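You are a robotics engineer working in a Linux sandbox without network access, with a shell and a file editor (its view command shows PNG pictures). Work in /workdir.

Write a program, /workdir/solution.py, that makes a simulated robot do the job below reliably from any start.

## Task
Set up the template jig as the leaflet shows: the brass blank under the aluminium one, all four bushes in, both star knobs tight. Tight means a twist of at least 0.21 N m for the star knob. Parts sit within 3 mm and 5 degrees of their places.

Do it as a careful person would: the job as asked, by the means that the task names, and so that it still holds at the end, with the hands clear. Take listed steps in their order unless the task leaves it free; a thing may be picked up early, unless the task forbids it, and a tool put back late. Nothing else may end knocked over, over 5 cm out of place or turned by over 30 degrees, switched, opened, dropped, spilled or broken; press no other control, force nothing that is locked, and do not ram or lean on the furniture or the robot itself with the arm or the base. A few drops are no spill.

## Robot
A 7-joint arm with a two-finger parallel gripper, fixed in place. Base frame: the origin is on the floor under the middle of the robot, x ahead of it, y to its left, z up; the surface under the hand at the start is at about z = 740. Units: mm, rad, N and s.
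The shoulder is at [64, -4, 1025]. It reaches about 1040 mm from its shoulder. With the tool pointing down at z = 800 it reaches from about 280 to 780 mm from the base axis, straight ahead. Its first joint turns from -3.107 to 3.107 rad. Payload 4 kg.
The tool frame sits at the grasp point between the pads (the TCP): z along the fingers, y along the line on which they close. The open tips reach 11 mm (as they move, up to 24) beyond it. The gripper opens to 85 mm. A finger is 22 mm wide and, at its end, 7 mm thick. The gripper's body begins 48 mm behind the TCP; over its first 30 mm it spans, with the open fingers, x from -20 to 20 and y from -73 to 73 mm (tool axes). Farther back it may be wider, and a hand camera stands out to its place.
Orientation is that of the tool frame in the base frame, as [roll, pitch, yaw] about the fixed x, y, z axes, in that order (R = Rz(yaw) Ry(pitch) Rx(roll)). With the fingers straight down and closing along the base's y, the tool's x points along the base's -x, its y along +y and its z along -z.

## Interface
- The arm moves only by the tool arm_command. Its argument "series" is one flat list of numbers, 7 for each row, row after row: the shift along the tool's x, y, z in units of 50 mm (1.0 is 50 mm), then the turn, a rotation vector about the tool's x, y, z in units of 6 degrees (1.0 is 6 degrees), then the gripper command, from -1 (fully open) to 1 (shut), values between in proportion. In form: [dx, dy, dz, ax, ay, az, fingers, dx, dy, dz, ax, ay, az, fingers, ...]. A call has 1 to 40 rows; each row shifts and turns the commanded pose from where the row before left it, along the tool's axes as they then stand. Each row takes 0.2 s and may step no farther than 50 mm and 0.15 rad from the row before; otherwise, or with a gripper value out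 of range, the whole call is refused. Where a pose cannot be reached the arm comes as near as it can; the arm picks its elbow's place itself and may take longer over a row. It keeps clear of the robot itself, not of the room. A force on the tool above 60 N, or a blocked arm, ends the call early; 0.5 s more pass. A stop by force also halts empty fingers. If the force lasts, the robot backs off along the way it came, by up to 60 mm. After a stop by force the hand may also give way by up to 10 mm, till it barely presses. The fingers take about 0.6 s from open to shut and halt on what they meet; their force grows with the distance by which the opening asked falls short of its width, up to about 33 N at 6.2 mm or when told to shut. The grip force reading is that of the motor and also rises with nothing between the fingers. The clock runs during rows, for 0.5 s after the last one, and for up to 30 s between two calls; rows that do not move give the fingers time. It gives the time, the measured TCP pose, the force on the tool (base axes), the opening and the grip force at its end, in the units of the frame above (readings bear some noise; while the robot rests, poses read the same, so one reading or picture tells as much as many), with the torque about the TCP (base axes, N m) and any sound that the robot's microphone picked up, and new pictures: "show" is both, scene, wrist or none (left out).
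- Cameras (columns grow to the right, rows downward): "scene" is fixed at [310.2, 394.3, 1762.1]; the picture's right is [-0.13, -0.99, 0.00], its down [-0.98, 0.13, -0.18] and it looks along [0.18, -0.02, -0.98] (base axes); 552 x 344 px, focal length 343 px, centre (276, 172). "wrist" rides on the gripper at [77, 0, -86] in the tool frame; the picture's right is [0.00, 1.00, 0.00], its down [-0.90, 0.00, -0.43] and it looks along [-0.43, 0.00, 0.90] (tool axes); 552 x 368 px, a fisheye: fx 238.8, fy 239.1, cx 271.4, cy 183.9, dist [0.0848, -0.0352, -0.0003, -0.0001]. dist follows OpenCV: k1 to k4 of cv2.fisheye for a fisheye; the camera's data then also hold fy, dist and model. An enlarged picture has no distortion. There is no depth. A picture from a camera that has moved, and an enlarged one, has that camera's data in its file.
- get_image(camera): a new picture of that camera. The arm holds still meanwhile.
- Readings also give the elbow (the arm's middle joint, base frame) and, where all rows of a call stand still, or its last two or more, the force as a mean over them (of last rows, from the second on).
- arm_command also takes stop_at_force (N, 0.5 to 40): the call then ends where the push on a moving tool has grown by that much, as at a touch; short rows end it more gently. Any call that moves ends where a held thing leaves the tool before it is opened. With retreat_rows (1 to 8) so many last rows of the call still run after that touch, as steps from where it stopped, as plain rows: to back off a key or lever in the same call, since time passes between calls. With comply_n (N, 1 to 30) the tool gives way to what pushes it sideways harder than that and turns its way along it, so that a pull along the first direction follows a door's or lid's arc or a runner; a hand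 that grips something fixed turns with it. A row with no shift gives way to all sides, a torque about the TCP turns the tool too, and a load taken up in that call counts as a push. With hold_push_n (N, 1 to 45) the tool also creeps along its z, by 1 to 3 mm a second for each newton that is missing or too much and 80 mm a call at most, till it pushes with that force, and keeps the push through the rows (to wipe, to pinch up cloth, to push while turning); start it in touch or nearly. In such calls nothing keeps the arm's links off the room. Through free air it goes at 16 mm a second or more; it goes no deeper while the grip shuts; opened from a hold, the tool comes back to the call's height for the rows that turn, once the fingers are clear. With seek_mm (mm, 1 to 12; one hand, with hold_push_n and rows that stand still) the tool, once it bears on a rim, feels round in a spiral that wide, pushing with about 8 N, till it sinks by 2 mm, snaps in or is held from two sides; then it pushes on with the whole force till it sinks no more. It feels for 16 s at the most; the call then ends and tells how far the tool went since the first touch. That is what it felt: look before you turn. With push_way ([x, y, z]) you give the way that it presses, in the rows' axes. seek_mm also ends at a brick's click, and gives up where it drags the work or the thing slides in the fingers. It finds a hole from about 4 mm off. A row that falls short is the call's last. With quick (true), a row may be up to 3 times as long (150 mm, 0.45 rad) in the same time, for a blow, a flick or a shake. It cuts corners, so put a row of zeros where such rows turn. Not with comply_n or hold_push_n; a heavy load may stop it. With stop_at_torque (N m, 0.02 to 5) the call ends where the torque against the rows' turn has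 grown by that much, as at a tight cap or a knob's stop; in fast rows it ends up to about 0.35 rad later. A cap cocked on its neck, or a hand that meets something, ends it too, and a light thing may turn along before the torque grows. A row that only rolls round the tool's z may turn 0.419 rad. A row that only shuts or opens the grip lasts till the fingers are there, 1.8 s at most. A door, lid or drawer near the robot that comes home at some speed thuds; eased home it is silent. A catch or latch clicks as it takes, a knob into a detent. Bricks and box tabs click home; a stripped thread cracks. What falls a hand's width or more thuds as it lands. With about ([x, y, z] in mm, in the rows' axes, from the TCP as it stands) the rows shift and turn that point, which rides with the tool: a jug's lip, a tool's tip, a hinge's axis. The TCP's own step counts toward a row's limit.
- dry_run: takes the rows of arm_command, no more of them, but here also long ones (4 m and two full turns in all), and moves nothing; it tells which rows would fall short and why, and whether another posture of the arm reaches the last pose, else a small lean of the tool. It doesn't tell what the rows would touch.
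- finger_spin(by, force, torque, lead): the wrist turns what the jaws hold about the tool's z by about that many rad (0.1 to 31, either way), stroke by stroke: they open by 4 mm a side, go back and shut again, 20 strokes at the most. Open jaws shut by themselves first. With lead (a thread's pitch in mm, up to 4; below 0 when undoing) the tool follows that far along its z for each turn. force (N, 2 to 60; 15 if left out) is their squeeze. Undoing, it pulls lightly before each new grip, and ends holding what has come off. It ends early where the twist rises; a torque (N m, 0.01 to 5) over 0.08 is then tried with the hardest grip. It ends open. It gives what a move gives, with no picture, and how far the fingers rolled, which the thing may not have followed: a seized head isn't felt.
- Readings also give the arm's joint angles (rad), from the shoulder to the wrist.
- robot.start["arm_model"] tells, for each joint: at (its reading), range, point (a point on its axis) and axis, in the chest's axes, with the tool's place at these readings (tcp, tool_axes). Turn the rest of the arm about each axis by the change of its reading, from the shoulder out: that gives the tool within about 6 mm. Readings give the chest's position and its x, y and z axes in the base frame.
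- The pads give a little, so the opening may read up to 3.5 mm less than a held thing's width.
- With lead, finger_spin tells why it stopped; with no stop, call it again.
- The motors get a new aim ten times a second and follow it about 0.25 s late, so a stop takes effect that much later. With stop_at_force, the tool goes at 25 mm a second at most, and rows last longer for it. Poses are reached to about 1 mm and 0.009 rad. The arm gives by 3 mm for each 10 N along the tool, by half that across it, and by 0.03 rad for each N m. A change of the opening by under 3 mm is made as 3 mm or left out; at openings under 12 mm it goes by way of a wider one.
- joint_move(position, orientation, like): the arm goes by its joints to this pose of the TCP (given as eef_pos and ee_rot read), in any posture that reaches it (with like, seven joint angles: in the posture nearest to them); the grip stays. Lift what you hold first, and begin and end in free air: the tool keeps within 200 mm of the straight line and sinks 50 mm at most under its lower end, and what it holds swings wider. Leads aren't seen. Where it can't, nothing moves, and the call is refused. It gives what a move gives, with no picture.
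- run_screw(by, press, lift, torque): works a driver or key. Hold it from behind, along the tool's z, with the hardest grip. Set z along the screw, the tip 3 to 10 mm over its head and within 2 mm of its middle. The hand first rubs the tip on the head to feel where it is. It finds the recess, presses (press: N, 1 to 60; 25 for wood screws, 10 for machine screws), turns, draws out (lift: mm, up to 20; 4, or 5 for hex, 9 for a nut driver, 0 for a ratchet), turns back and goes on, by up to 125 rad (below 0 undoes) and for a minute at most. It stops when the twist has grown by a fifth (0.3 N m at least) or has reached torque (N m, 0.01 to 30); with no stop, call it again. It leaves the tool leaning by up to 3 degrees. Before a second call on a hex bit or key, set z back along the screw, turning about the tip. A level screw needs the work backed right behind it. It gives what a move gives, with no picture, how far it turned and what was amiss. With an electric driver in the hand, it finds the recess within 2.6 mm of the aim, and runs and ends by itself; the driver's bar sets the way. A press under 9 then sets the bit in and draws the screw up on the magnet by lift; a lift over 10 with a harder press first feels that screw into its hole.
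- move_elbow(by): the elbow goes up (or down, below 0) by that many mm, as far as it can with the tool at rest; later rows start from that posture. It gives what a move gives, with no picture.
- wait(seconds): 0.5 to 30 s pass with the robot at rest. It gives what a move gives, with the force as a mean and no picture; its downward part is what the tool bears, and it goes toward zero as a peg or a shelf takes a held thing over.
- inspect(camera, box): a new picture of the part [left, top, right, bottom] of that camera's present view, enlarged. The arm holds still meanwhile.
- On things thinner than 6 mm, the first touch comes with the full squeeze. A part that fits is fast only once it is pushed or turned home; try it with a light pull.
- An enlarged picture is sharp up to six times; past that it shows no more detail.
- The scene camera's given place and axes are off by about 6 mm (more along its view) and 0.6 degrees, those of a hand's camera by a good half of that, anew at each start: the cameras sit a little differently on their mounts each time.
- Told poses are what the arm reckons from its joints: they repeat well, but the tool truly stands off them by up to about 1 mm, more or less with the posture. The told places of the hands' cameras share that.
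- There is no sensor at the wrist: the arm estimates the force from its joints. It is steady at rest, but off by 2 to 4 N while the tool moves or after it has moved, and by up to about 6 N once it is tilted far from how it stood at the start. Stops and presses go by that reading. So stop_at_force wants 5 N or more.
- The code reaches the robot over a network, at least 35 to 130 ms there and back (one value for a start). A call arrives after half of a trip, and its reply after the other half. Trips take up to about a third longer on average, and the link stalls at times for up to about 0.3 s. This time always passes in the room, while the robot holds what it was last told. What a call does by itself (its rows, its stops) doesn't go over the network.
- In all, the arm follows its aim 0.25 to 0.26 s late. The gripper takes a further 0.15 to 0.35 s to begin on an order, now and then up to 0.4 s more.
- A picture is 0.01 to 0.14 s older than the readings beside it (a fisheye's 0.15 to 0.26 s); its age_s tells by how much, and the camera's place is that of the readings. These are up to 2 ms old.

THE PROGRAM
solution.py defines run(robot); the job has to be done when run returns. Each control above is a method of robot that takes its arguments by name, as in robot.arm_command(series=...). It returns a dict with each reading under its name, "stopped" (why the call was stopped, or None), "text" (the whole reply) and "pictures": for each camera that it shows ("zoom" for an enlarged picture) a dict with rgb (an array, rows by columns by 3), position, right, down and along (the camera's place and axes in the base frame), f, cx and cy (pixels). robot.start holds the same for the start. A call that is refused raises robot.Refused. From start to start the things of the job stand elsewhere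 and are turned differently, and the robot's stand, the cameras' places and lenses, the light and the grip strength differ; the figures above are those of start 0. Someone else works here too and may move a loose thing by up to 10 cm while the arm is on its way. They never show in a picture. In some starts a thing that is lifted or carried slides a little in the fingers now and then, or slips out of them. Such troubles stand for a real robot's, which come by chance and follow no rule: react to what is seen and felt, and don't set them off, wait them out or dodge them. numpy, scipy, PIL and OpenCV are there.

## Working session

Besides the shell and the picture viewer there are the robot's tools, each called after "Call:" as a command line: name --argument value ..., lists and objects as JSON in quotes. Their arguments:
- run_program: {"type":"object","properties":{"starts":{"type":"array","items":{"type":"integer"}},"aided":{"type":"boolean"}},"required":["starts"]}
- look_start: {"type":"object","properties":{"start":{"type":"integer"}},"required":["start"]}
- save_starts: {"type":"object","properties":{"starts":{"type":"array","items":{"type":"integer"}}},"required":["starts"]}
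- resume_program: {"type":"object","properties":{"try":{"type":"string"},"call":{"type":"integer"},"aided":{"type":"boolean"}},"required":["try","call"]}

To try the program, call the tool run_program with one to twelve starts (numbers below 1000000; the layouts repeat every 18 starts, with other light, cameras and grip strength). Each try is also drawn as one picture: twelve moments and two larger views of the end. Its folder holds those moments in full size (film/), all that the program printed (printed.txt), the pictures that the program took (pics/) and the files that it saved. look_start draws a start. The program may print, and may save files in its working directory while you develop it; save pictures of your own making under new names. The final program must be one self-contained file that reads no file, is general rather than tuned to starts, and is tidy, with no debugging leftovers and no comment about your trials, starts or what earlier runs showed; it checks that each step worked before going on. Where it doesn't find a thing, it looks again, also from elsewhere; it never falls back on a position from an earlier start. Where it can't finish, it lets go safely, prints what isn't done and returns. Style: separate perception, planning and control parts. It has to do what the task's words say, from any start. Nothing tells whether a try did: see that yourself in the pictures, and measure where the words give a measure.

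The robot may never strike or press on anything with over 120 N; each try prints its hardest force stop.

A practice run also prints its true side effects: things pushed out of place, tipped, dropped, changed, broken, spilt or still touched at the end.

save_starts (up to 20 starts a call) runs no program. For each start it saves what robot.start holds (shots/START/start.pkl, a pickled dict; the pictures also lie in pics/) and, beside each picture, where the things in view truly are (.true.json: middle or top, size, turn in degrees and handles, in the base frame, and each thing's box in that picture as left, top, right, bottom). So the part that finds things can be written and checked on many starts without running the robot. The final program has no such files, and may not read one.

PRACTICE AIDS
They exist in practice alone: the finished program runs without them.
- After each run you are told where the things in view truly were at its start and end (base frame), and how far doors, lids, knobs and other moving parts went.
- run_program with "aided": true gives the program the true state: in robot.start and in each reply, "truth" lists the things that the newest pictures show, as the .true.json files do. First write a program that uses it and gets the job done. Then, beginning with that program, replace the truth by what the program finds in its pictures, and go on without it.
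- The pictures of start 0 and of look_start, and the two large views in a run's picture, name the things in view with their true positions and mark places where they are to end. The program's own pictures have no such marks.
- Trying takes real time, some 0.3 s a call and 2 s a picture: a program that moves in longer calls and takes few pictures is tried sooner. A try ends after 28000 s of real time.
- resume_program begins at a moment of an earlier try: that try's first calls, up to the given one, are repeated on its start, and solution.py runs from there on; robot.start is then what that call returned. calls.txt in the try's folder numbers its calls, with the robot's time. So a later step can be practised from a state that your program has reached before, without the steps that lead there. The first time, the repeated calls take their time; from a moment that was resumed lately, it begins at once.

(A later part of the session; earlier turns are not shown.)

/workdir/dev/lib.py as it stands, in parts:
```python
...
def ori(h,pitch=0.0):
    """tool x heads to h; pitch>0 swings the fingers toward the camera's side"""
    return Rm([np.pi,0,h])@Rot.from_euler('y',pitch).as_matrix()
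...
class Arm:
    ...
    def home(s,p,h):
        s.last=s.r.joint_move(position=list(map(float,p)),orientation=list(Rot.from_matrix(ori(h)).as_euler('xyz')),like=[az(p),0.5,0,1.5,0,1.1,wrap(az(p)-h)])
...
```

```bash
cd /workdir; cat src/4_control.py
```

```text
# ========================================================================================= control

TOUCH = 7.0         # N, at which a guarded move stops
KNOB_TORQUE = 0.45  # N m; about twice what counts as tight
THREAD_LEAD = 1.25
TABLE_LEVEL = 740.0
ATTEMPTS = 10
SURVEY_SPOTS = ((-240, -110), (0, -110), (240, -110), (240, 150), (0, 150), (-240, 150))  # in the base's frame


class Arm:
    """The robot's controls, in terms of poses."""

    def __init__(self, robot):
        self.robot, self.reading, self.fingers = robot, robot.start, -1.0
        self.lens = robot.start['pictures']['wrist']
        self.mount = inv(self.pose) @ camera_pose(self.lens)

    @property
    def pose(self):
        return pose(self.reading['eef_pos'], Rotation.from_euler('xyz', self.reading['ee_rot']).as_rotvec())

    @property
    def opening(self):
        return self.reading['opening']

    def follow(self, poses, still=0, **options):
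        """Runs a row to each pose, then some that stand still. Tells why the arm stopped early, if it did."""
        poses = list(poses)
        while poses or still:
            batch, poses = poses[:36], poses[36:]
            steps = [inv(before) @ after for before, after in zip([self.pose] + batch, batch)]
            rows = [[*step[:3, 3] / 50, *np.degrees(turn_of(step)) / 6, self.fingers] for step in steps]
            if not poses:
                rows, still = rows + [[0] * 6 + [self.fingers]] * still, 0
            self.reading = self.robot.arm_command(series=np.ravel(rows).tolist(), **options)
            if self.reading['stopped']:
                return self.reading['stopped']
        return None

    def settle(self, goal, within=0.3):
        """Corrects the pose until the TCP is where it should be: the joints stick a little."""
        for _ in range(6):
            error = inv(self.pose) @ goal
            if norm(error[:3, 3]) < within and norm(turn_of(error)) < 0.005 + within / 100:
                return
            if self.follow(blend(self.pose, goal), still=2):
                return

    def lower(self, depth, pace=4.0, **options):
        """Goes straight down, or up for a depth below nought, and stops at a touch."""
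        start, count = self.pose, max(1, int(np.ceil(abs(depth) / pace)))
        steps = [raised(start, -depth * (i + 1) / count) for i in range(count)]
        return self.follow(steps, still=1, **{'stop_at_force': TOUCH, **options})

    def aim_fingers(self, opening):
        """Sets the opening that the next move takes on its way."""
        self.fingers = float(np.clip(1 - 2 * opening / FULL_OPENING, -1, 1))

    def grip(self, opening):
        self.aim_fingers(opening)
        self.follow([], still=1)

    def unwind(self, goal):
        """Goes to a pose in free air, and into the plain posture with the elbow up."""
        outward = bearing(goal[:3, 3])
        plain = [outward, 0.5, 0, 1.5, 0, 1.1, wrap(outward - np.arctan2(goal[1, 0], goal[0, 0]))]
        self.reading = self.robot.joint_move(position=goal[:3, 3].tolist(), like=[float(angle) for angle in plain],
                                             orientation=Rotation.from_matrix(goal[:3, :3]).as_euler('xyz').tolist())

    def view(self, picture):
        return View(picture, self.pose, self.mount, [hand_at(self.pose, self.opening)])

    def look(self):
        return self.view(self.robot.get_image(camera='wrist')['pictures']['wrist'])

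    def zoom(self, points, margin=0.0):
        """An enlarged picture of some points and so many mm round them."""
        seen = carry(inv(self.pose @ self.mount), points)
        pixels, size = lens(self.lens, seen), np.array(self.lens['rgb'].shape[1::-1])
        half = np.ptp(pixels, axis=0).max() / 2 + margin * self.lens['f'] / norm(seen, axis=1).mean()
        half = np.clip(half, 32, size.min() / 2)
        middle = np.clip((pixels.min(0) + pixels.max(0)) / 2, half, size - half)
        box = [int(edge) for edge in (*(middle - half), *(middle + half))]
        return self.view(self.robot.inspect(camera='wrist', box=box)['pictures']['zoom'])

    def scene(self):
        picture = self.robot.get_image(camera='scene')['pictures']['scene']
        return View(picture, camera_pose(picture), np.eye(4))


class Job:
    """What is known of the bench, and the steps of the job."""

    def __init__(self, robot):
        self.arm = Arm(robot)
        self.base = self.bench = self.ground = None
        self.held, self.transfer = None, None  # the part in the fingers, in the tool's frame, and its plan
        self.lost = None                       # where the wanted part was last known to be
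        self.loose, self.fixtures, self.seated, self.tight, self.shunned = [], [], {}, set(), []

    # ---------------------------------------------------------------------------- getting about

    def things(self, without=None):
        return [thing for thing in (self.base, *self.fixtures, *self.seated.values(), *self.loose)
                if thing is not without]

    def terrain(self, without=None):
        return Terrain(self.ground, self.things(without))

    def travel(self, goal):
        points = hand_points(round(self.arm.opening), 0)
        if self.held:
            points = np.vstack([points, carry(self.held.pose, self.held.shape.shell)])
        stopped = self.arm.follow(route(self.terrain(), self.arm.pose, goal, points), still=2)
        self.check_hold()
        if stopped or norm((self.arm.pose - goal)[:3, 3]) > 15:
            raise Setback(f'a move fell short ({stopped})')

    def check_hold(self):
        if self.held and self.arm.opening < self.transfer.grasp.width - 6:
            self.lost = carry(self.arm.pose, self.held.middle)
            shape, self.held = self.held.shape, None
            raise Setback(f'the {shape.name} slipped out of the fingers')

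    # ------------------------------------------------------------------------ looking at the bench

    def find_base(self):
        arm = self.arm
        outward = bearing(arm.pose[:3, 3])
        for swing in (None, 0.0, 0.6, -0.6):
            if swing is not None:  # draw the arm out of the scene camera's way
                arm.unwind(pose(SHOULDER + carry(yawed(outward + swing), [300, 0, 50])) @ downward(outward + swing))
            view = arm.scene()
            guess = propose(view, BASE, 0, np.r_[SHOULDER[:2], TABLE_LEVEL], 800, 1, step=3.0)[0]
            if guess.score < 0.45:
                continue
            if guess.pose[:3, 1] @ (guess.middle - SHOULDER) < 0:
                guess.pose = guess.pose @ yawed(np.pi)
            above = aimed(guess.middle, 390, pose(turn=turn_of(guess.pose)) @ downward(np.pi / 2, 0.0))
            arm.follow(blend(arm.pose, pose(above[:3, 3], turn_of(arm.pose))))
            arm.unwind(above)
            arm.follow([], still=2)
            view = arm.look()
            guess = propose(view, BASE, 0, guess.pose[:3, 3], 60, 1)[0]
            self.base = refine([view], guess, [6, 6, 6, 0.002, 0.002, 0.05], 4, passes=(3, 2, 1))
            if guess.score > 0.55:
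                if self.base.pose[:3, 1] @ (self.base.middle - SHOULDER) < 0:
                    self.base.pose = self.base.pose @ yawed(np.pi)
                return view
        raise Unfinished('the base is nowhere to be seen')

    def calibrate(self):
        """Looks at the base from all sides, to learn how the camera sits on the hand, and where the walls are."""
        arm = self.arm
        wide, close = [self.find_base()], []
        level = pose(turn=turn_of(self.base.pose))
        for heading, pitch, distance, along in ((0.5, 0.6, 390, 0), (0.5, 0.2, 260, 0), (0, 0.05, 200, 40),
                                                (0, 0.65, 230, 0), (0.5, 0.7, 200, 0), (1, 0.05, 200, -40),
                                                (1, 0.55, 230, 0)):
            target = carry(self.base.pose, [along, 0, 16])
            if arm.follow(blend(arm.pose, aimed(target, distance, level @ downward(heading * np.pi, pitch))), still=3):
                raise Unfinished('the arm cannot move freely over the base')
            if distance > 300:
                wide.append(arm.look())
            else:
                close.append(arm.zoom(carry(self.base.pose, BASE.rims[0]), 10))
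        arm.mount, self.base = calibrate(close, self.base)
        if self.base.score < FOUND:
            raise Unfinished('the views of the base do not agree')
        self.bench = BenchMap(self.base.pose)
        for view in wide:
            view.mount = arm.mount
            self.bench.add(view)
        self.ground = Ground(self.bench, [])

    def overlook(self, spot, distance, radius):
        """An enlarged picture of the table round a spot, or None where the arm cannot look there."""
        tool = viewpoint(self.terrain(), spot, distance)
        if tool is None:
            return None
        self.arm.aim_fingers(FULL_OPENING)
        self.travel(tool)
        return self.arm.zoom(spot[None], radius)

    def survey(self):
        """Finds the parts as they are laid out round the base."""
        sightings = []
        for x, y in SURVEY_SPOTS:
            spot = carry(self.base.pose, [x, y, 0])
            view = self.overlook(spot, 340, 180)
            if view:
                self.bench.add(view)
                for shape in {HOLDER, *(seat.shape for seat in SEATS)} - {PIN}:
                    sightings += detect(view, shape, spot + UP * BATTEN_HEIGHT * (shape.radius > 60), 190)
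        for thing in distinct(sightings, [self.base]):
            (self.fixtures if thing.shape is HOLDER else self.loose).append(thing)
        for holder in self.fixtures[:1]:
            self.loose += [Thing(PIN, holder.pose @ pose((side * SOCKET_X, 0, 4)), holder.score) for side in SIDES]
        self.fixtures += [Thing(BATTENS, raised(part.pose, -BATTEN_HEIGHT)) for part in self.loose if part.shape.radius > 60]
        self.ground = Ground(self.bench, self.loose)

    def levels(self, spot, radius):
        """The heights of the flat tops round a spot on which a stray part may rest."""
        tops = {thing.pose[2, 3] + thing.shape.prisms[0].high for thing in self.things()
                if thing.shape.radius > 30 and norm((thing.middle - spot)[:2]) < thing.shape.radius + 1.5 * radius}
        levels = [self.base.pose[2, 3]]
        for top in sorted(tops | {levels[0] + BATTEN_HEIGHT}):
            if top > levels[-1] + 5:
                levels.append(top)
        return levels

    def confirm(self, guess):
        """A thing's whole pose, from two close views; None where they do not bear it out."""
        views = []
        for turn in (-0.9, 0.9):
            tool = viewpoint(self.terrain(), guess.middle, 150 + guess.shape.radius, bearing(guess.middle) + turn)
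            if tool is not None:
                self.travel(raised(tool, 0))
                views.append(self.arm.zoom(carry(guess.pose, guess.shape.rims[0]), 20))
        if not views:
            return None
        thing = refine(views, guess, ANYHOW, 8, self.things())
        return thing if thing.score > FOUND and not is_thumb_nut(views[-1], thing) else None

    def search(self, shape):
        """Looks for a part in any attitude: round where it was last known, then all over the bench."""
        near = self.base.middle if self.lost is None else self.lost
        spots = [carry(self.base.pose, [x, y, 0]) for x, y in product((-300, -100, 100, 300), (-160, 20, 200))]
        spots.sort(key=lambda spot: norm(spot - near))
        for spot in [np.r_[near[:2], self.base.pose[2, 3]], *spots]:
            view = self.overlook(spot, 270, 140)
            if not view:
                continue
            guesses = [thing for level in self.levels(spot, 140) for tilt in (0, *shape.tilts)
                       for thing in detect(view, shape, np.r_[spot[:2], level], 140, tilt, 4, self.things(), UNSURE)]
            for guess in distinct(guesses, self.things())[:2]:
                part = self.confirm(guess)
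                if part and distinct([part], self.things()):
                    self.loose.append(part)
                    return part
        raise Unfinished(f'no {shape.name} is to be found')

    # -------------------------------------------------------------------------------- moving a part

    def choose(self, shape):
        parts = [part for part in self.loose if part.shape is shape]
        if parts and self.lost is None:
            return min(parts, key=lambda part: norm(part.middle - self.base.middle))
        part, self.lost = self.search(shape), None
        return part

    def miss(self, part, why):
        """Forgets a part that is not where it was thought to be."""
        self.loose.remove(part)
        self.lost = part.middle
        raise Setback(f'the {part.shape.name} {why}')

    def plan(self, part, seat):
        transfer = plan_transfer(self.terrain(part), part, seat, self.base.pose @ seat.pose, self.shunned)
        if transfer is None:
            raise Unfinished(f'the {part.shape.name} lies where the hand cannot take it')
        return transfer

    def sight(self, part, transfer):
        """Makes sure of a part's place from just before it."""
        grasp = transfer.grasp
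        lookout = transfer.pick @ pose((0, 0, -45 - part.shape.radius / 2))
        points = hand_points(grasp.width, grasp.play)
        self.arm.aim_fingers(grasp.width + 2 * grasp.play)
        self.travel(raised(lookout, np.clip(self.terrain().rises(lookout[None], points)[0, 0] + 10, 0, 40)))
        view = self.arm.zoom(carry(part.pose, part.shape.rims[0]), 15)
        seen = refine([view], part, ON_LEVEL, 8, self.things(part))
        if seen.score < CLOSELY_FOUND:
            self.miss(part, 'is no longer where it was')
        if is_thumb_nut(view, seen):
            self.loose.remove(part)
            self.fixtures.append(Thing(THUMB_NUT, part.pose))
            raise Setback('that is a thumb nut, not a bush')
        part.pose = seen.pose

    def reach_down(self, tool, opening):
        """Brings the open fingers down to a pose, gently. Tells whether they got there."""
        arm = self.arm
        lowest = carry(tool, hand_points(round(opening), 0))[:, 2].min() - self.base.pose[2, 3]
        above = raised(tool, max(KNOB.height + 6 - lowest, 28))
        arm.aim_fingers(opening)
        self.travel(above)
        arm.settle(above, 0.6)
        arm.lower(arm.pose[2, 3] - tool[2, 3])
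        return arm.pose[2, 3] - tool[2, 3] < 2.5

    def pick(self, part, transfer):
        arm, grasp = self.arm, transfer.grasp
        opening = grasp.width + 2 * grasp.play
        if self.reach_down(transfer.pick, opening):
            arm.grip(0)
            if abs(arm.opening - grasp.width) < 3.5:
                in_tool = inv(arm.pose) @ transfer.start
                in_tool[1, 3] = inv(grasp.tool)[1, 3]  # the jaws centre what they take
                self.loose.remove(part)
                self.held, self.transfer = Thing(part.shape, in_tool), transfer
                arm.lower(-20, stop_at_force=25)
                self.check_hold()
                return
            arm.grip(opening)
        self.shunned.append(transfer.pick)
        arm.lower(-30)
        raise Setback(f'the fingers did not close on the {part.shape.name}')

    def line_up(self, goal, height, guide):
        """Hovers at a height over a goal and looks at the held part and at what is to guide it.

        Gives the tool's pose that would have the part at its goal, and that goal as it was seen.
        """
        arm, shape = self.arm, self.held.shape
        self.travel(raised(goal, height) @ inv(self.held.pose))
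        outline = np.vstack([carry(at, shape.rims[0]) for at in (goal, arm.pose @ self.held.pose)])
        view = arm.zoom(outline, 30 if shape.radius < 30 else 15)
        seen = in_fingers(view, self.held)
        if seen.score > CLOSELY_FOUND:
            self.held = seen
        if guide:
            others = [Thing(shape, arm.pose @ self.held.pose), *self.things(guide)]
            shown = refine([view], guide, [1, 1, 0.1, 0.0005, 0.0005, 0.004], 2.5, others)
            if shown.score > 0.25:
                goal = shown.pose @ inv(guide.pose) @ goal
        return goal @ inv(self.held.pose), goal

    def place(self, goal, short, guide=None):
        """Puts the held part at its goal, or within `short` over it, lets go and rises. Gives the goal as seen."""
        arm, shape = self.arm, self.held.shape
        outline = np.vstack([shape.rims[0], shape.shell])
        entry = max(self.terrain().rises(goal[None], outline)[0, 0], 0)
        slack = min(short + 2.5, entry - 3) if entry > 6 else 4
        for attempt in range(4):
            tool, seen = self.line_up(goal, entry + 16, guide)
            over = raised(tool, entry + 3)
            arm.follow(blend(arm.pose, raised(over, 4)) + [over], still=2)
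            arm.settle(over, 0.25 if entry > 6 else 1.0)
            arm.lower(arm.pose[2, 3] - tool[2, 3] + 1.5, pace=3)
            if attempt and entry > 6 and arm.pose[2, 3] - tool[2, 3] > slack:
                arm.follow([], still=3, hold_push_n=10, seek_mm=1 + attempt, push_way=(-UP @ arm.pose[:3, :3]).tolist())
            self.check_hold()
            if arm.pose[2, 3] - tool[2, 3] <= slack:
                arm.grip(self.transfer.grasp.width + 2 * FINGER_PLAY[1])
                self.held = None
                arm.lower(-25)
                return seen
            arm.lower(arm.pose[2, 3] - over[2, 3] - 6, stop_at_force=25)
            self.check_hold()
        raise Setback(f'the {shape.name} does not go down')

    def look_back(self, expected):
        """Backs away from a part that has just been let go, and finds how it stands."""
        arm = self.arm
        arm.aim_fingers(min(arm.opening + 20, FULL_OPENING))
        arm.follow(blend(arm.pose, raised(arm.pose, 20) @ pose((0, 0, -15))), still=2)
        view = arm.zoom(carry(expected.pose, expected.shape.rims[0]), 20)
        return refine([view], expected, [1.5, 1.5, 2, 0.03, 0.03, 0.08], 4, self.things())

    def fits(self, part, goal):
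        error = min((inv(goal @ symmetry) @ part.pose for symmetry in part.shape.symmetries),
                    key=lambda error: norm(turn_of(error)))
        middle = carry(error, UP * part.shape.height / 2) - UP * part.shape.height / 2
        free = part.shape.turns > 2  # it may stand turned anyhow
        return norm(middle[:2]) < 2 and abs(middle[2]) < 2 and norm(turn_of(error)[:3 - free]) < np.radians(4.5)

    def fill(self, seat):
        """Brings a part to a seat."""
        goal = self.base.pose @ seat.pose
        template = next((part for part in self.seated.values() if part.shape is TEMPLATE), None)
        guide = template if seat.shape in (SMALL_BUSH, LARGE_BUSH) else self.base
        self.shunned = []
        for _ in range(ATTEMPTS):
            try:
                if self.held:
                    self.put_back()
                part = self.choose(seat.shape)
                if not self.fits(part, goal):
                    self.sight(part, self.plan(part, seat))
                    transfer = self.plan(part, seat)
                    self.pick(part, transfer)
                    if transfer.seat:
                        aim = self.place(guide.pose @ inv(self.as_meant(guide)) @ transfer.goal, transfer.short, guide)
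                    else:
                        aim = self.place(transfer.goal, transfer.short)
                    part = self.look_back(Thing(seat.shape, aim))
                    part.eased = not transfer.seat
                    self.loose.append(part)
                    if part.score < CLOSELY_FOUND:
                        self.miss(part, 'did not stay where it was put')
                if self.fits(part, goal):
                    self.loose.remove(part)
                    self.seated[seat] = Thing(seat.shape, pose(np.r_[part.middle[:2], goal[2, 3]], turn_of(goal)))
                    return part
            except Setback as setback:
                print(f'Trying again: {setback}.')
        raise Unfinished(f'the {seat.shape.name} would not go into its place')

    def as_meant(self, guide):
        return next((self.base.pose @ seat.pose for seat, part in self.seated.items() if part is guide), guide.pose)

    def put_back(self):
        part = Thing(self.held.shape, self.transfer.start)
        self.shunned.append(self.transfer.pick)
        self.place(part.pose, 0)
        self.loose.append(part)

    # ------------------------------------------------------------------------------------ the job

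    def tighten(self, seat, knob):
        """Spins a knob down its stud until it is tight, and sees that it has come down on the clamp."""
        arm = self.arm
        down = raised(self.base.pose @ seat.pose, -KNOB_TRAVEL)
        for _ in range(3):
            tools = pose(knob.middle, UP * np.arctan2(knob.pose[1, 0], knob.pose[0, 0])) @ KNOB.symmetries \
                @ pose(UP * (KNOB.height / 2 - 13 + finger_tip(KNOB.grips[0].width))) @ downward(0)
            tool = tools[np.argmin(strain(tools) + np.abs(wrap(np.arctan2(tools[:, 1, 0], tools[:, 0, 0])
                                                               - bearing(knob.middle))))]
            twisted = False
            if self.reach_down(tool, 44):
                arm.settle(tool, 0.4)
                for _ in range(4):
                    arm.reading = arm.robot.finger_spin(by=31, lead=THREAD_LEAD, torque=KNOB_TORQUE, force=20)
                    twisted = 'twist' in (arm.reading['stopped'] or '')
                    if twisted:
                        break
            arm.grip(44)
            heading = np.arctan2(arm.pose[1, 0], arm.pose[0, 0])
            arm.lower(-25)
            knob = self.knob_at(down, heading)
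            if twisted and self.fits(knob, down):
                self.seated[seat] = knob
                self.tight.add(seat)
                return
        raise Unfinished('a star knob does not come tight')

    def knob_at(self, down, heading):
        arm = self.arm
        arm.follow(blend(arm.pose, raised(arm.pose, 30)), still=2)
        view = arm.zoom(carry(down, KNOB.rims[0]), 25)
        tries = [Thing(KNOB, pose(down[:3, 3] + UP * rise, UP * (heading + turn)))
                 for rise in (0, KNOB_TRAVEL / 2, KNOB_TRAVEL) for turn in np.arange(6) * np.pi / 18]
        others = [thing for thing in self.things() if thing.shape is not KNOB]
        return max((refine([view], knob, [0.5, 0.5, 2, 0.005, 0.005, 0.1], 2, others) for knob in tries),
                   key=lambda knob: knob.score)

    def assemble(self):
        self.calibrate()
        self.survey()
        for seat in SEATS:
            part = self.fill(seat)
            if seat.shape is KNOB:
                self.tighten(seat, part)

    def withdraw(self):
        """Puts down what is held, and takes the hand clear."""
        arm = self.arm
        if self.held:
            try:
                self.put_back()
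            except Setback:
                arm.lower(60)
        self.held = None
        arm.grip(min(arm.opening + 10, FULL_OPENING))
        arm.lower(-max(TABLE_LEVEL + 220 - arm.pose[2, 3], 1), pace=5)

    def undone(self):
        return ([f'{seat.shape.name} not in place' for seat in SEATS if seat not in self.seated]
                + ['star knob not tight' for seat in SEATS if seat.shape is KNOB and seat not in self.tight])


def run(robot):
    job = Job(robot)
    try:
        job.assemble()
    except (Unfinished, Setback, robot.Refused) as trouble:
        print(f'Stopping: {trouble}.')
    job.withdraw()
    print('Not done: ' + '; '.join(job.undone()) if job.undone() else 'The jig is set up and both knobs are tight.')
```

```bash
cd /workdir; cat dev/rp.py dev/trace.py dev/wrap.py dev/build.sh dev/ed.py dev/lib.py dev/exp5.py; ls runs | tail -30
```

```text
"""offline replay helpers"""
import sys,pickle,time,json,glob
SRC=''.join(open(f).read() for f in sorted(glob.glob('/workdir/src/[1-4]_*.py')))
open('/tmp/all.py','w').write(SRC); exec(compile(SRC,'/tmp/all.py','exec'))
np.set_printoptions(precision=2,suppress=True,linewidth=200)
class End(BaseException): pass
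class Fake:
    class Refused(Exception): pass
    def __init__(s,d):
        s.log=pickle.load(open(f'/workdir/runs/{d}/log.pkl','rb')); s.start=s.log[0][2]; s.i=0
    def __getattr__(s,name):
        def call(**kw):
            s.i+=1
            if s.i>=len(s.log): raise End('log ended')
            n,k,out=s.log[s.i]
            if n!=name: raise End(f'diverged at {s.i}: {name} vs {n}')
            if 'refused' in out: raise s.Refused(out['refused'])
            return out
        return call
NAMES={'locating pin':PIN,'brown backing board':BOARD,'brass blank':BRASS_BLANK,'long aluminium blank':ALUMINIUM_BLANK,'red drill template':TEMPLATE,'large drill bush':LARGE_BUSH,'small drill bush':SMALL_BUSH,'blue heel spacer':SPACER,'strap clamp':CLAMP,'star knob':KNOB}
def truth(n):
    T={}
    for f in glob.glob(f'/workdir/shots/{n%18}/pics/*.true.json'):
        for t in json.load(open(f))['things']:
            if t['name'] in NAMES: T[(t['name'],*t['centre'])]=Thing(NAMES[t['name']],pose((*t['centre'][:2],t['foot_top_z'][0]),(0,0,np.radians(t['yaw']))))
    return list(T.values())
def overlay(view,things,sc=1,others=()):
    im=cv2.resize(view.rgb[...,::-1],None,fx=sc,fy=sc)
    for t in things:
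        tr=Trace(view,t,others)
        for u in tr.pixels(inv(view.camera)@t.pose): cv2.circle(im,tuple(np.clip(((u+.5)*sc-.5)*16,-1e6,1e6).astype(int)),10,(0,255,0),-1,cv2.LINE_AA,4)
    return im
def tile(ims,n,out='/workdir/dev/a.png',size=None):
    if size: ims=[cv2.resize(i,(size,size*i.shape[0]//i.shape[1]),interpolation=cv2.INTER_AREA) for i in ims]
    H=max(i.shape[0] for i in ims);W=max(i.shape[1] for i in ims)
    ims=[np.pad(i,((0,H-i.shape[0]),(0,W-i.shape[1]),(0,0))) for i in ims]
    while len(ims)%n: ims.append(np.zeros_like(ims[0]))
    cv2.imwrite(out,np.vstack([np.hstack(ims[i*n:i*n+n]) for i in range(len(ims)//n)]))
VIEWS=[]
_v=Arm.view
def _view(s,p): VIEWS.append(_v(s,p)); return VIEWS[-1]
Arm.view=_view
def mapimg(job):
    g=job.ground; T=job.terrain(); im=np.zeros(g.walls.shape+(3,),np.uint8)
    im[g.table]=(150,100,60); im[g.walls]=(60,60,160); im[T.heights>0]=(255,255,255); return im[::-1].copy()
def _hook(cls, name, show):
    f = getattr(cls, name)
    def g(self, *a, **k):
        out = f(self, *a, **k)
        try: show(self, out, *a, **k)
        except Exception as e: print('hook', name, repr(e))
        return out
    setattr(cls, name, g)
def _n(): return len(REC.log) - 1 if 'REC' in globals() else FAKE.i
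def _d(v): return np.round(np.degrees(v), 1)
_hook(Job, 'calibrate', lambda s, o: print('base', s.base.pose[:3, 3], _d(turn_of(s.base.pose))[2], round(s.base.score, 2)))
_hook(Job, 'survey', lambda s, o: print('survey', [(t.shape.name[:7], round(t.score, 2)) for t in s.loose + s.fixtures]))
_hook(Job, 'pick', lambda s, o, p, t: print(f'#{_n()} pick {p.shape.name} at {p.middle} cost {t.cost:.1f} lean {_d(lean_of(t.pick))}/{_d(lean_of(t.goal @ t.grasp.tool))} play {t.grasp.play} short {t.short:.1f} op {s.arm.opening} {"seat" if t.seat else "ASIDE"}'))
_hook(Job, 'look_back', lambda s, o, e: print(f'  #{_n()} back score {o.score:.2f} off {o.middle - e.middle} {_d(turn_of(o.pose @ inv(e.pose)))}'))
_hook(Job, 'line_up', lambda s, o, g, h, guide: print(f'  #{_n()} guide {o[1][:3, 3] - g[:3, 3]}'))
_hook(Job, 'knob_at', lambda s, o, d, h: print(f'  #{_n()} knob score {o.score:.2f} off {o.pose[:3, 3] - d[:3, 3]}'))
_hook(Job, 'confirm', lambda s, o, g: print(f'  #{_n()} confirm {g.middle} {g.score:.2f} tilt {_d(g.tilt)} ->', o and (o.middle, round(o.score, 2), _d(o.tilt))))
_inf = in_fingers
def in_fingers(view, e):
    o = _inf(view, e); print(f'  #{_n()} hand score {o.score:.2f} off {o.middle - e.middle} {_d(turn_of(o.pose @ inv(e.pose)))}'); return o
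_hook(Arm, 'settle', lambda s, o, g, w=0.3: w < 0.3 and setattr(s, '_g', g) or w < 0.3 and print(f'  #{_n()} settled {(s.pose - g)[:3, 3]}'))
def _low(s, o, depth, pace=4.0, **k):
    if pace == 3 and hasattr(s, '_g'): print(f'  #{_n()} down {(s.pose - s._g)[:3, 3]} of {depth:.1f} F {s.reading["force"]} {(o or "")[:25]}')
    elif o: print(f'  #{_n()} lower {depth:.1f} stopped {o[:50]}')
_hook(Arm, 'lower', _low)


# ---------------------------------------------------------------- dev wrapper (not in the final file)
import pickle as _pk, time as _time, traceback as _tb
np.set_printoptions(precision=2, suppress=True, linewidth=200)
_run = run
class _Rec:
    def __init__(s, robot):
        s.r = robot; s.start = robot.start; s.Refused = robot.Refused; s.log = [('start', {}, dict(robot.start))]
    def __getattr__(s, name):
        f = getattr(s.r, name)
        def call(**kw):
            try: out = f(**kw)
            except s.r.Refused as e:
                s.log.append((name, kw, {'refused': str(e)})); raise
            s.log.append((name, kw, dict(out))); return out
        return call
def run(robot):
    global REC
    REC = rec = _Rec(robot); t0 = _time.time(); c0 = _time.process_time()
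    try: _run(rec)
    except Exception: print(_tb.format_exc()[-900:])
    finally:
        _pk.dump(rec.log, open('log.pkl', 'wb'))
        print('calls', len(rec.log), 'real', round(_time.time() - t0), 'cpu', round(_time.process_time() - c0))
#!/bin/bash
cd /workdir; cat src/[1-4]_*.py > src/all.py
if [ "$1" = final ]; then cp src/all.py solution.py; else cat src/all.py dev/wrap.py $1 > solution.py; fi
python3 -c "import ast;ast.parse(open('/workdir/solution.py').read())"; wc -l solution.py
def edit(f,*pairs):
    p='/workdir/src/'+{1:'1_models.py',2:'2_perception.py',3:'3_planning.py',4:'4_control.py'}[f]; s=open(p).read()
    for a,b in zip(pairs[::2],pairs[1::2]):
        assert s.count(a)==1,(s.count(a),a)
        s=s.replace(a,b)
    open(p,'w').write(s)
def swap(f,start,end,new):
    p='/workdir/src/'+{1:'1_models.py',2:'2_perception.py',3:'3_planning.py',4:'4_control.py'}[f]; s=open(p).read()
    assert s.count(start)==1,(s.count(start),start)
    i=s.index(start); j=s.index(end,i+1) if end else len(s)
    open(p,'w').write(s[:i]+new+s[j:])
import numpy as np, pickle
from scipy.spatial.transform import Rotation as Rot
np.set_printoptions(precision=2,suppress=True,linewidth=200)
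def Rm(rpy): return Rot.from_euler('xyz', rpy).as_matrix()
def wrap(a): return (a+np.pi)%(2*np.pi)-np.pi
def ori(h,pitch=0.0):
    """tool x heads to h; pitch>0 swings the fingers toward the camera's side"""
    return Rm([np.pi,0,h])@Rot.from_euler('y',pitch).as_matrix()
def split(R):
    z=R[:,2]; ax=np.cross([0,0,-1.],z); s=np.linalg.norm(ax)
    lean=ax*(np.arctan2(s,-z[2])/s if s>1e-9 else 0)
    R0=Rot.from_rotvec(-lean).as_matrix()@R
    return np.arctan2(R0[1,0],R0[0,0]),lean
def az(p): return np.arctan2(p[1],p[0]-60)
CAM=np.array([76.8,-.3,-87.4]); ALONG=np.array([-0.43,0,0.903])
LOG=[]
class Arm:
    def __init__(s, robot):
        s.r=robot; s.last=robot.start; s.g=-1.0
    @property
    def p(s): return np.array(s.last['eef_pos'],float)
    @property
    def R(s): return Rm(s.last['ee_rot'])
    def home(s,p,h):
        s.last=s.r.joint_move(position=list(map(float,p)),orientation=list(Rot.from_matrix(ori(h)).as_euler('xyz')),like=[az(p),0.5,0,1.5,0,1.1,wrap(az(p)-h)])
    def go(s,p,R=None,g=None,step=45,still=0,**kw):
        if g is not None: s.g=g
        p0,R0=s.p,s.R; p=np.array(p,float); R=R0 if R is None else R
        h0,l0=split(R0); h1,l1=split(R)
        h0=az(p0)+wrap(h0-az(p0)); h1=az(p)+wrap(h1-az(p))
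        n=max(1,int(np.ceil(max(np.linalg.norm(p-p0)/step,(abs(h1-h0)+np.linalg.norm(l1-l0))/0.14))))
        rows=[];Rp=R0
        for i in range(1,n+1):
            t=i/n; Ri=Rot.from_rotvec(l0+(l1-l0)*t).as_matrix()@ori(h0+(h1-h0)*t)
            rows.append(list(Rp.T@(p-p0)/n/50)+list(Rot.from_matrix(Rp.T@Ri).as_rotvec()/np.radians(6))+[s.g]); Rp=Ri
        rows+=[[0]*6+[s.g]]*still
        for i in range(0,len(rows),40):
            s.last=s.r.arm_command(series=[float(v) for r in rows[i:i+40] for v in r],**kw)
            if s.last['stopped']: break
        return s.last
    def grip(s,w):
        s.g=float(np.clip(1-2*w/85,-1,1)); s.last=s.r.arm_command(series=[0]*6+[s.g]); return s.last
def proj(pic,P):
    d=np.array(P,float)-pic['position']
    x,y,z=d@pic['right'],d@pic['down'],d@pic['along']
    if 'dist' not in pic: return pic['cx']+pic['f']*x/z, pic['cy']+pic['f']*y/z
    r=np.hypot(x,y); th=np.arctan2(r,z); k=pic['dist']
    td=th*(1+k[0]*th**2+k[1]*th**4+k[2]*th**6+k[3]*th**8)
    return pic['cx']+pic['f']*td*x/r, pic['cy']+pic['fy']*td*y/r
def save():
    pickle.dump(LOG,open('log.pkl','wb'))
WP=dict(f=238.8,fy=239.1,cx=271.4,cy=183.9,dist=[0.0848,-0.0352,-0.0003,-0.0001])
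def zoom(robot,a,P,w,tag=''):
    pic=dict(WP); P=np.array(P,float)
    R=a.R; pic['position']=a.p+R@CAM; pic['along']=R@ALONG; pic['right']=R@np.array([0,1,0.]); pic['down']=np.cross(pic['along'],pic['right'])
    u,v=proj(pic,P); h=min(270,max(46,w*239/np.linalg.norm(P-pic['position'])/2))
    u=np.clip(u,h,552-h); v=np.clip(v,h/1.5,368-h/1.5)
    r=robot.inspect(camera='wrist', box=[int(u-h),int(v-h/1.5),int(u+h),int(v+h/1.5)])
    LOG.append(dict(tag=tag,P=P,state={k:v for k,v in a.last.items() if k not in('pictures','text')},pic=r['pictures']['zoom'],truth=r.get('truth')))
    return r
def brief(r,tag=''):
    print(tag,r['t'],r['eef_pos'],r['ee_rot'],'F',r['force'],'T',r['ft_torque'],'op',r['opening'],r['grasp_force'],r['stopped'],{k:v for k,v in r.items() if k not in ('t','eef_pos','ee_rot','force','ft_torque','opening','grasp_force','stopped','text','pictures','truth','joint angles','elbow','chest position','chest axes') and not k.startswith('joints allow')} or '')
def run(robot):
    a=Arm(robot); rng=np.random.default_rng(0)
    a.home([501,260,860],np.pi/2); R=ori(np.pi/2); aim=np.array([501,260,860.])
    def go(pts,still=2,**kw):
        nonlocal aim
        rows=[]
        for p in pts:
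            p=np.array(p,float); rows+=list(R.T@(p-aim)/50)+[0,0,0,-1]; aim=p
        a.last=robot.arm_command(series=[float(v) for v in rows]+[0,0,0,0,0,0,-1]*still,**kw)
        return a.p-aim
    def rot(): return np.round(Rot.from_matrix(a.R@R.T).as_rotvec()*1000)
    c=np.array([501,260,830.]); print('first',go([c]),rot())
    for ax in range(2):
        out=[]
        for k in [1,2,3,4,5,6,7,8,7,6,5,4,3,2,1,0]:
            go([c+np.eye(3)[ax]*0.25*k],still=1); out.append(np.round(a.p-c,1).tolist())
        print('steps',ax,out)
    for name,path in (('down',[[0,0,8],[0,0,4],[0,0,0]]),('diag',[[4,-4,8],[4,-4,8],[2,-2,4],[0,0,0]]),('dither',[[3,-3,3],[-2.2,2.2,-2.2],[1.5,-1.5,1.5],[-1,1,-1],[.5,-.5,.5],[0,0,0]])):
        for i in range(5):
            g=c+rng.normal(size=3)*[1,1,0]; go([g+rng.normal(size=3)*5],still=0)
            e=go([g+q for q in path]); r=rot(); print(name,e,r,end=' ')
            e=go([g-[0,0,2],g-[0,0,4]],still=1,stop_at_force=7); print('then 4 down',e,rot())
    for gain in (1,0.6):
      for i in range(5):
        g=c+rng.normal(size=3)*[1,1,0]; go([g+rng.normal(size=3)*[1,1,0]+[0,0,12]],still=0); go([g]); out=[]
        for k in range(5):
            e=(a.p-g)*[1,1,0]; out.append(round(float(np.linalg.norm(e)),2)); go([aim-gain*e],still=1)
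        print('loop',gain,out)
002_start1
003_start6
004_start0
005_start0
006_start0
007_start16
008_start16
009_start16
010_start16
011_start1
011_start2
011_start4
011_start5
011_start6
011_start8
012_start4
013_start16
014_start16
015_start0
016_start0
016_start14
016_start4
017_start0
```

```bash
cd /workdir; cat runs/017_start0/printed.txt | cut -c1-700
```

```text
first [-0.2  0.1 -0.1] [-2.  1.  1.]
steps 0 [[-0.2, 0.1, -0.1], [-0.3, -0.1, 0.0], [0.8, -0.2, -0.1], [0.9, -0.2, 0.0], [0.9, -0.2, 0.0], [0.9, -0.2, 0.0], [0.9, -0.2, 0.0], [1.7, -0.3, -0.4], [1.8, -0.3, -0.4], [1.8, -0.3, -0.4], [0.8, -0.4, -0.1], [0.8, -0.4, -0.2], [0.8, -0.4, -0.2], [0.8, -0.4, -0.2], [0.8, -0.4, -0.2], [-0.1, -0.2, -0.1]]
steps 1 [[-0.1, -0.3, -0.2], [-0.1, -0.2, -0.1], [-0.1, 1.0, -0.1], [-0.1, 0.9, 0.0], [-0.1, 0.9, 0.0], [-0.1, 0.9, 0.0], [-0.1, 0.9, 0.0], [0.2, 1.9, -0.2], [0.2, 1.9, -0.1], [0.2, 1.9, -0.1], [0.0, 0.8, 0.0], [0.0, 0.8, -0.1], [0.0, 0.8, -0.1], [0.0, 0.8, -0.1], [0.0, 0.8, -0.1], [-0.1, -0.3, 0.0]]
down [ 0.07 -0.07  0.1 ] [-2.  1.  1.] then 4 down [0.27 0.03 0.2 ] [-2.  1.  1.]
down [ 0.4  -0.05  0.  ] [-2.  1.  1.] then 4 down [-0.5   0.25  0.3 ] [-2.  1.  1.]
down [ 0.33 -0.28  0.1 ] [-2.  1.  1.] then 4 down [-0.27 -0.18  0.2 ] [-2.  1.  1.]
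down [ 0.09 -0.24  0.1 ] [-2.  1.  1.] then 4 down [ 0.09 -0.44 -0.2 ] [-2.  1.  1.]
down [ 0.3  -0.49  0.1 ] [-2.  1.  1.] then 4 down [ 0.3  -0.29 -0.3 ] [-2.  1.  1.]
diag [ 0.21 -0.39 -0.1 ] [-2.  1.  1.] then 4 down [ 0.41 -0.09  0.4 ] [-2.  1.  1.]
diag [-0.15  0.43 -0.2 ] [-2.  1.  1.] then 4 down [0.05 0.23 0.2 ] [-2.  1.  1.]
diag [ 0.35 -0.08  0.2 ] [-2.  1.  1.] then 4 down [ 0.55 -0.08 -0.4 ] [-2.  1.  1.]
diag [0.1  0.18 0.1 ] [-2.  1.  1.] then 4 down [ 0.2  -0.02 -0.1 ] [-2.  1.  1.]
diag [-0.11 -0.3   0.4 ] [-2.  1.  1.] then 4 down [0.09 0.   0.1 ] [-2.  1.  1.]
dither [0.44 0.07 0.6 ] [-2.  1.  1.] then 4 down [0.24 0.17 0.1 ] [-2.  1.  1.]
dither [ 0.22  0.38 -0.1 ] [-2.  1.  1.] then 4 down [0.22 0.58 0.4 ] [-2.  1.  1.]
dither [-0.    0.42 -0.2 ] [-2.  1.  1.] then 4 down [0.3  0.52 0.1 ] [-2.  1.  1.]
dither [-0.05 -0.4  -0.1 ] [-2.  1.  1.] then 4 down [ 0.25 -0.2  -0.2 ] [-2.  1.  1.]
dither [0.18 0.17 0.  ] [-2.  1.  1.] then 4 down [0.28 0.27 0.1 ] [-2.  1.  1.]
loop 1 [0.61, 0.19, 0.15, 0.15, 0.15]
loop 1 [1.0, 0.12, 0.13, 0.13, 0.13]
loop 1 [0.48, 0.43, 0.54, 0.43, 0.43]
loop 1 [0.12, 0.22, 0.22, 0.22, 0.7]
loop 1 [0.26, 0.26, 0.26, 0.75, 0.37]
loop 0.6 [0.4, 0.4, 0.46, 1.13, 0.32]
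loop 0.6 [0.89, 0.49, 0.4, 1.09, 0.55]
loop 0.6 [0.8, 0.66, 0.89, 0.92, 0.45]
loop 0.6 [0.65, 0.55, 1.23, 0.47, 0.41]
loop 0.6 [0.29, 0.2, 0.29, 0.75, 0.27]
```

```bash
cd /workdir; cat runs/016_start14/printed.txt | cut -c1-220 | head -70
```

```text
base [ 261.12 -501.3   738.97] 179.9 0.6
survey [('alumini', 0.91), ('brass b', 0.83), ('strap c', 0.82), ('backing', 0.8), ('drill t', 0.78), ('heel sp', 0.76), ('strap c', 0.71), ('small b', 0.69), ('heel sp', 0.67), ('large b', 0.62), ('large b', 0.62), ('sm
#39 pick locating pin at [ 478.7  -540.52  765.62] cost 0.4 lean 0.1/0.0 play 6.0 short 0.0 op 10.0 seat
  #41 hand score 0.53 off [ 0.23  0.19 -0.28] [-0.1  0.1  0. ]
  #41 guide [0. 0. 0.]
  #48 settled [-0.36  0.68 -0.87]
  #49 down [ -0.36   0.18 -14.97] of 15.1 F [-0.7, 1.1, 0.2] 
  #53 back score 0.76 off [-0.28  0.15 -0.76] [-0.3 -0.4 -0. ]
#59 pick locating pin at [ 522.85 -540.47  765.66] cost 1.1 lean 11.9/12.0 play 6.0 short 0.0 op 10.0 seat
  #61 hand score 0.60 off [-0.41  0.03  1.05] [-0.2  0.5 -0.1]
  #61 guide [ 0.54  0.49 -0.01]
  #68 settled [-0.85  0.06  0.08]
  #69 down [-0.75 -0.14 -5.12] of 16.1 F [-0.6, 0.3, 0.3] stopped in row 4: the for
  #72 hand score 0.59 off [-0.51  0.    0.75] [-0.   0.2 -0. ]
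  #72 guide [-0.06  0.52  0.05]
  #79 settled [-0.27 -0.04  0.07]
  #80 down [-0.27  0.16 -6.13] of 16.1 F [-1.5, 0.1, 0.8] stopped in row 5: the for
  #85 back score 0.75 off [ 0.68 -0.03 -0.7 ] [-0.7 -1.1  0. ]
#91 pick backing board at [ 191.02 -658.48  754.28] cost 2.2 lean 0.1/0.0 play 6.0 short 3.2 op 56.0 seat
  #93 hand score 0.72 off [ 0.21 -0.13 -0.32] [-0.   0.2  0.1]
  #93 guide [0. 0. 0.]
  #100 settled [-0.31 -0.03 -0.06]
  #101 down [ -0.31  -0.43 -32.36] of 37.9 F [-0.5, 2.9, 1.2] stopped in row 13: the fo
  #105 back score 0.70 off [-0.35  0.33  0.3 ] [ 0.1 -0.   0.1]
#112 pick brass blank at [   5.83 -486.72  752.61] cost 2.2 lean 0.2/0.0 play 6.0 short 4.7 op 56.0 seat
  #114 hand score 0.82 off [ 0.03 -0.   -0.2 ] [-0.1  0.   0.3]
  #114 guide [0. 0. 0.]
  #117 settled [-0.11 -0.16 -0.06]
  #118 down [  0.29   0.14 -26.36] of 31.9 F [-0.7, 1.4, -2.3] stopped in row 11: the fo
  #122 back score 0.85 off [ 0.38  0.04 -0.44] [0.3 0.4 0.2]
Trying again: the aluminium blank is no longer where it was.
  #130 confirm [   6.21 -658.87  758.33] 0.59 tilt 5.5 -> (array([   5.8 , -658.66,  752.92]), 0.9, np.float64(0.6))
  #138 confirm [   8.65 -598.3   736.47] 0.49 tilt 2.8 -> None
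Stopping: no aluminium blank is to be found.
Not done: aluminium blank not in place; drill template not in place; small bush not in place; small bush not in place; large bush not in place; large bush not in place; heel spacer not in place; heel spacer not in place;
calls 161 real 293 cpu 41
```

```bash
cd /workdir; cat > dev/exp6.py <<'E'
def run(robot):
    a=Arm(robot); rng=np.random.default_rng(0)
    a.home([501,260,860],np.pi/2)
    for i in range(14):
        R=ori(np.pi/2+rng.normal()*(0.01 if i%2 else 0.3),(0 if i<8 else 0.4)+rng.normal()*0.005); g=np.array([501,260,850.])+rng.normal(size=3)*[1,1,1]
        t=a.last['t']; q0=np.array(a.last['joint angles'])
        a.last=robot.joint_move(position=g.tolist(),orientation=Rot.from_matrix(R).as_euler('xyz').tolist(),like=a.last['joint angles'])
        rot=lambda: np.round(Rot.from_matrix(a.R@R.T).as_rotvec()*1000)
        print('jm',round(a.last['t']-t,1),a.p-g,rot(),np.abs(np.array(a.last['joint angles'])-q0).max().round(3),end=' ')
        a.last=robot.arm_command(series=[0,0,0,0,0,0,-1]*2); print('still',a.p-g,end=' ')
        a.last=robot.arm_command(series=(list(R.T@[0,0,-3/50])+[0,0,0,-1])*4+[0,0,0,0,0,0,-1],stop_at_force=10); print('down',a.p-g+[0,0,12],rot())
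    print(a.last['text'][:300])
E
cat dev/lib.py dev/exp6.py > solution.py; python3 - <<'E'
import json,glob
seen=set()
for f in glob.glob('/workdir/shots/0/pics/*.true.json'):
    for t in json.load(open(f))['things']:
        if t['name'] not in seen: seen.add(t['name']); print({k:v for k,v in t.items() if k not in('box',)})
E
```

```text
{'name': 'locating pin', 'centre': [541.0, 522.0, 766.0], 'size': [10.0, 10.0, 45.0], 'yaw': -90.0, 'tilt': 0, 'foot_top_z': [744.0, 789.0]}
{'name': 'brown backing board', 'centre': [658.0, 190.0, 755.0], 'size': [150.0, 56.0, 6.0], 'yaw': -90.0, 'tilt': 0, 'foot_top_z': [752.0, 758.0]}
{'name': 'brass blank', 'centre': [486.0, 5.0, 753.0], 'size': [150.0, 56.0, 3.0], 'yaw': -90.0, 'tilt': 0, 'foot_top_z': [752.0, 755.0]}
{'name': 'long aluminium blank', 'centre': [658.0, 5.0, 753.0], 'size': [150.0, 56.0, 3.0], 'yaw': -90.0, 'tilt': 0, 'foot_top_z': [752.0, 755.0]}
{'name': 'red drill template', 'centre': [572.0, 5.0, 756.0], 'size': [150.0, 56.0, 8.0], 'yaw': -90.0, 'tilt': 0, 'foot_top_z': [752.0, 760.0]}
{'name': 'large drill bush', 'centre': [587.0, 370.0, 749.0], 'size': [19.0, 19.0, 18.0], 'yaw': 58.0, 'tilt': 0, 'foot_top_z': [740.0, 758.0]}
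{'name': 'small drill bush', 'centre': [576.0, 164.0, 749.0], 'size': [16.0, 16.0, 18.0], 'yaw': -75.0, 'tilt': 0, 'foot_top_z': [740.0, 758.0]}
{'name': 'blue heel spacer', 'centre': [513.0, 561.0, 750.0], 'size': [22.0, 22.0, 20.0], 'yaw': -80.0, 'tilt': 0, 'foot_top_z': [740.0, 760.0]}
{'name': 'strap clamp', 'centre': [305.0, 448.0, 745.0], 'size': [74.0, 22.0, 10.0], 'yaw': 88.0, 'tilt': 0, 'foot_top_z': [740.0, 750.0]}
{'name': 'star knob', 'centre': [646.0, 403.0, 754.0], 'size': [33.0, 29.0, 29.0], 'yaw': -127.0, 'tilt': 0, 'foot_top_z': [740.0, 769.0]}
```

Call:
run_program --starts '[0]'

```text
start 0: the program ran to its end; ended at 63 s after 43 calls; force stops 0; side effects: none; picture: runs/018_start0/film.png
truly, at the start (base frame, mm): locating pin middle [541.0, 522.0, 766.0], turned -90.0 degrees; locating pin middle [541.0, 478.0, 766.0], turned -90.0 degrees; brown backing board middle [658.0, 190.0, 755.0], turned -90.0 degrees; brass blank middle [486.0, 5.0, 753.0], turned -90.0 degrees; long aluminium blank middle [658.0, 5.0, 753.0], turned -90.0 degrees; red drill template middle [572.0, 5.0, 756.0], turned -90.0 degrees; large drill bush middle [587.0, 370.0, 749.0], turned 58.0 degrees; small drill bush middle [576.0, 164.0, 749.0], turned -75.0 degrees; small drill bush middle [381.0, 234.0, 749.0], turned -55.0 degrees; large drill bush middle [463.0, 453.0, 749.0], turned -131.0 degrees; blue heel spacer middle [513.0, 561.0, 750.0], turned -80.0 degrees; strap clamp middle [305.0, 448.0, 745.0], turned 88.0 degrees; blue heel spacer middle [418.0, 529.0, 750.0], turned 122.0 degrees; strap clamp middle [641.0, 273.0, 745.0], turned 98.0 degrees; star knob middle [646.0, 403.0, 754.0], turned -127.0 degrees; star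 knob middle [334.0, 301.0, 754.0], turned -38.0 degrees
truly, at the end (base frame, mm): locating pin middle [541.0, 522.0, 766.0], turned -90.0 degrees; locating pin middle [541.0, 478.0, 766.0], turned -90.0 degrees; brown backing board middle [658.0, 190.0, 755.0], turned -90.0 degrees; brass blank middle [486.0, 5.0, 753.0], turned -90.0 degrees; long aluminium blank middle [658.0, 5.0, 753.0], turned -90.0 degrees; red drill template middle [572.0, 5.0, 756.0], turned -90.0 degrees; large drill bush middle [587.0, 370.0, 749.0], turned 58.0 degrees; small drill bush middle [576.0, 164.0, 749.0], turned -75.0 degrees; small drill bush middle [381.0, 234.0, 749.0], turned -55.0 degrees; large drill bush middle [463.0, 453.0, 749.0], turned -131.0 degrees; blue heel spacer middle [513.0, 561.0, 750.0], turned -80.0 degrees; strap clamp middle [305.0, 448.0, 745.0], turned 88.0 degrees; blue heel spacer middle [418.0, 529.0, 750.0], turned 122.0 degrees; strap clamp middle [641.0, 273.0, 745.0], turned 98.0 degrees; star knob middle [646.0, 403.0, 754.0], turned -127.0 degrees; star knob middle [334.0, 301.0, 754.0], turned -38.0 degrees
jm 0.9 [-0.24 -0.1  -0.16] [ 1. -0. -3.] 0.025 still [-0.04 -0.1   0.04] down [-0.34 -0.3   0.04] [ 1. -0. -3.]
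jm 0.9 [-0.55  0.   -0.13] [ 0. -2. -2.] 0.021 still [-0.35  0.1  -0.23] down [ 0.35  0.   -0.03] [ 0. -1. -2.]
jm 1.2 [0.33 0.12 0.35] [-1. -2. -2.] 0.149 still [ 0.33  0.02 -0.05] down [-0.27  0.12 -0.35] [-2. -1. -2.]
jm 1.3 [ 0.12 -0.21 -0.34] [ 5. -2.  1.] 0.144 still [-0.08  0.19  0.06] down [-0.38  0.09  0.06] [ 5. -2. -1.]
jm 1.1 [-0.13  0.45  0.1 ] [ 4. -4. -2.] 0.023 still [-0.23  0.05 -0.  ] down [-0.03 -0.15 -0.2 ] [ 2. -4. -2.]
jm 0.9 [-0.48 -0.14 -0.12] [-3. -1. -1.] 0.047 still [-0.38  0.06 -0.42] down [0.12 0.26 0.18] [-3. -1. -1.]
jm 1.5 [-0.14  0.46  0.59] [-1.  1. -4.] 0.239 still [-0.14  0.46  0.39] down [ 0.16 -0.04 -0.01] [-1.  1. -3.]
jm 1.6 [0.03 0.02 0.01] [ 3. -2. -0.] 0.257 still [0.13 0.02 0.21] down [-0.07 -0.08 -0.39] [ 3. -2. -1.]
jm 2.5 [-0.35  0.12  0.04] [-2.  2.  4.] 0.563 still [-0.35  0.02 -0.16] down [ 0.35  0.32 -0.06] [-1.  4.  4.]
jm 2.2 [-0.06 -0.1  -0.02] [-0. -1. -3.] 0.457 still [-0.06 -0.    0.08] down [-0.36 -0.2  -0.12] [-0. -1. -3.]
jm 1.3 [-0.6   0.14  0.09] [ 0. -1. -3.] 0.163 still [-0.4  -0.06  0.09] down [ 0.1   0.04 -0.01] [ 0.  0. -2.]
jm 1.1 [ 0.2  -0.12 -0.44] [ 1. -1.  3.] 0.078 still [ 0.1   0.18 -0.54] down [ 0.1  -0.02 -0.54] [ 1. -1.  5.]
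jm 1.2 [-0.04 -0.   -0.53] [-2.  2. -3.] 0.14 still [ 0.06  0.1  -0.53] down [-0.34 -0.1  -0.13] [ 0.  1. -3.]
jm 1.5 [0.38 0.17 0.4 ] [-3. -3.  3.] 0.193 still [0.18 0.17 0.2 ] down [-0.52 -0.03 -0.3 ] [-5. -1.  2.]
t: 62.9
eef_pos: [501.8, 260.6, 835.5]
ee_rot: [3.14, -0.403, 1.571]
force: [0.5, 0.8, 1.4]
ft_torque: [-0.03, 0.19, 0.11]
opening: 85.1
grasp_force: 0.1
joint angles: [-0.356, 1.068, -1.227, 1.745, 0.908, 0.817, 0.468]
elbow: [399.8, -136.0, 1233.1]
joints allow a turn about the tool's z of: [5.061
```

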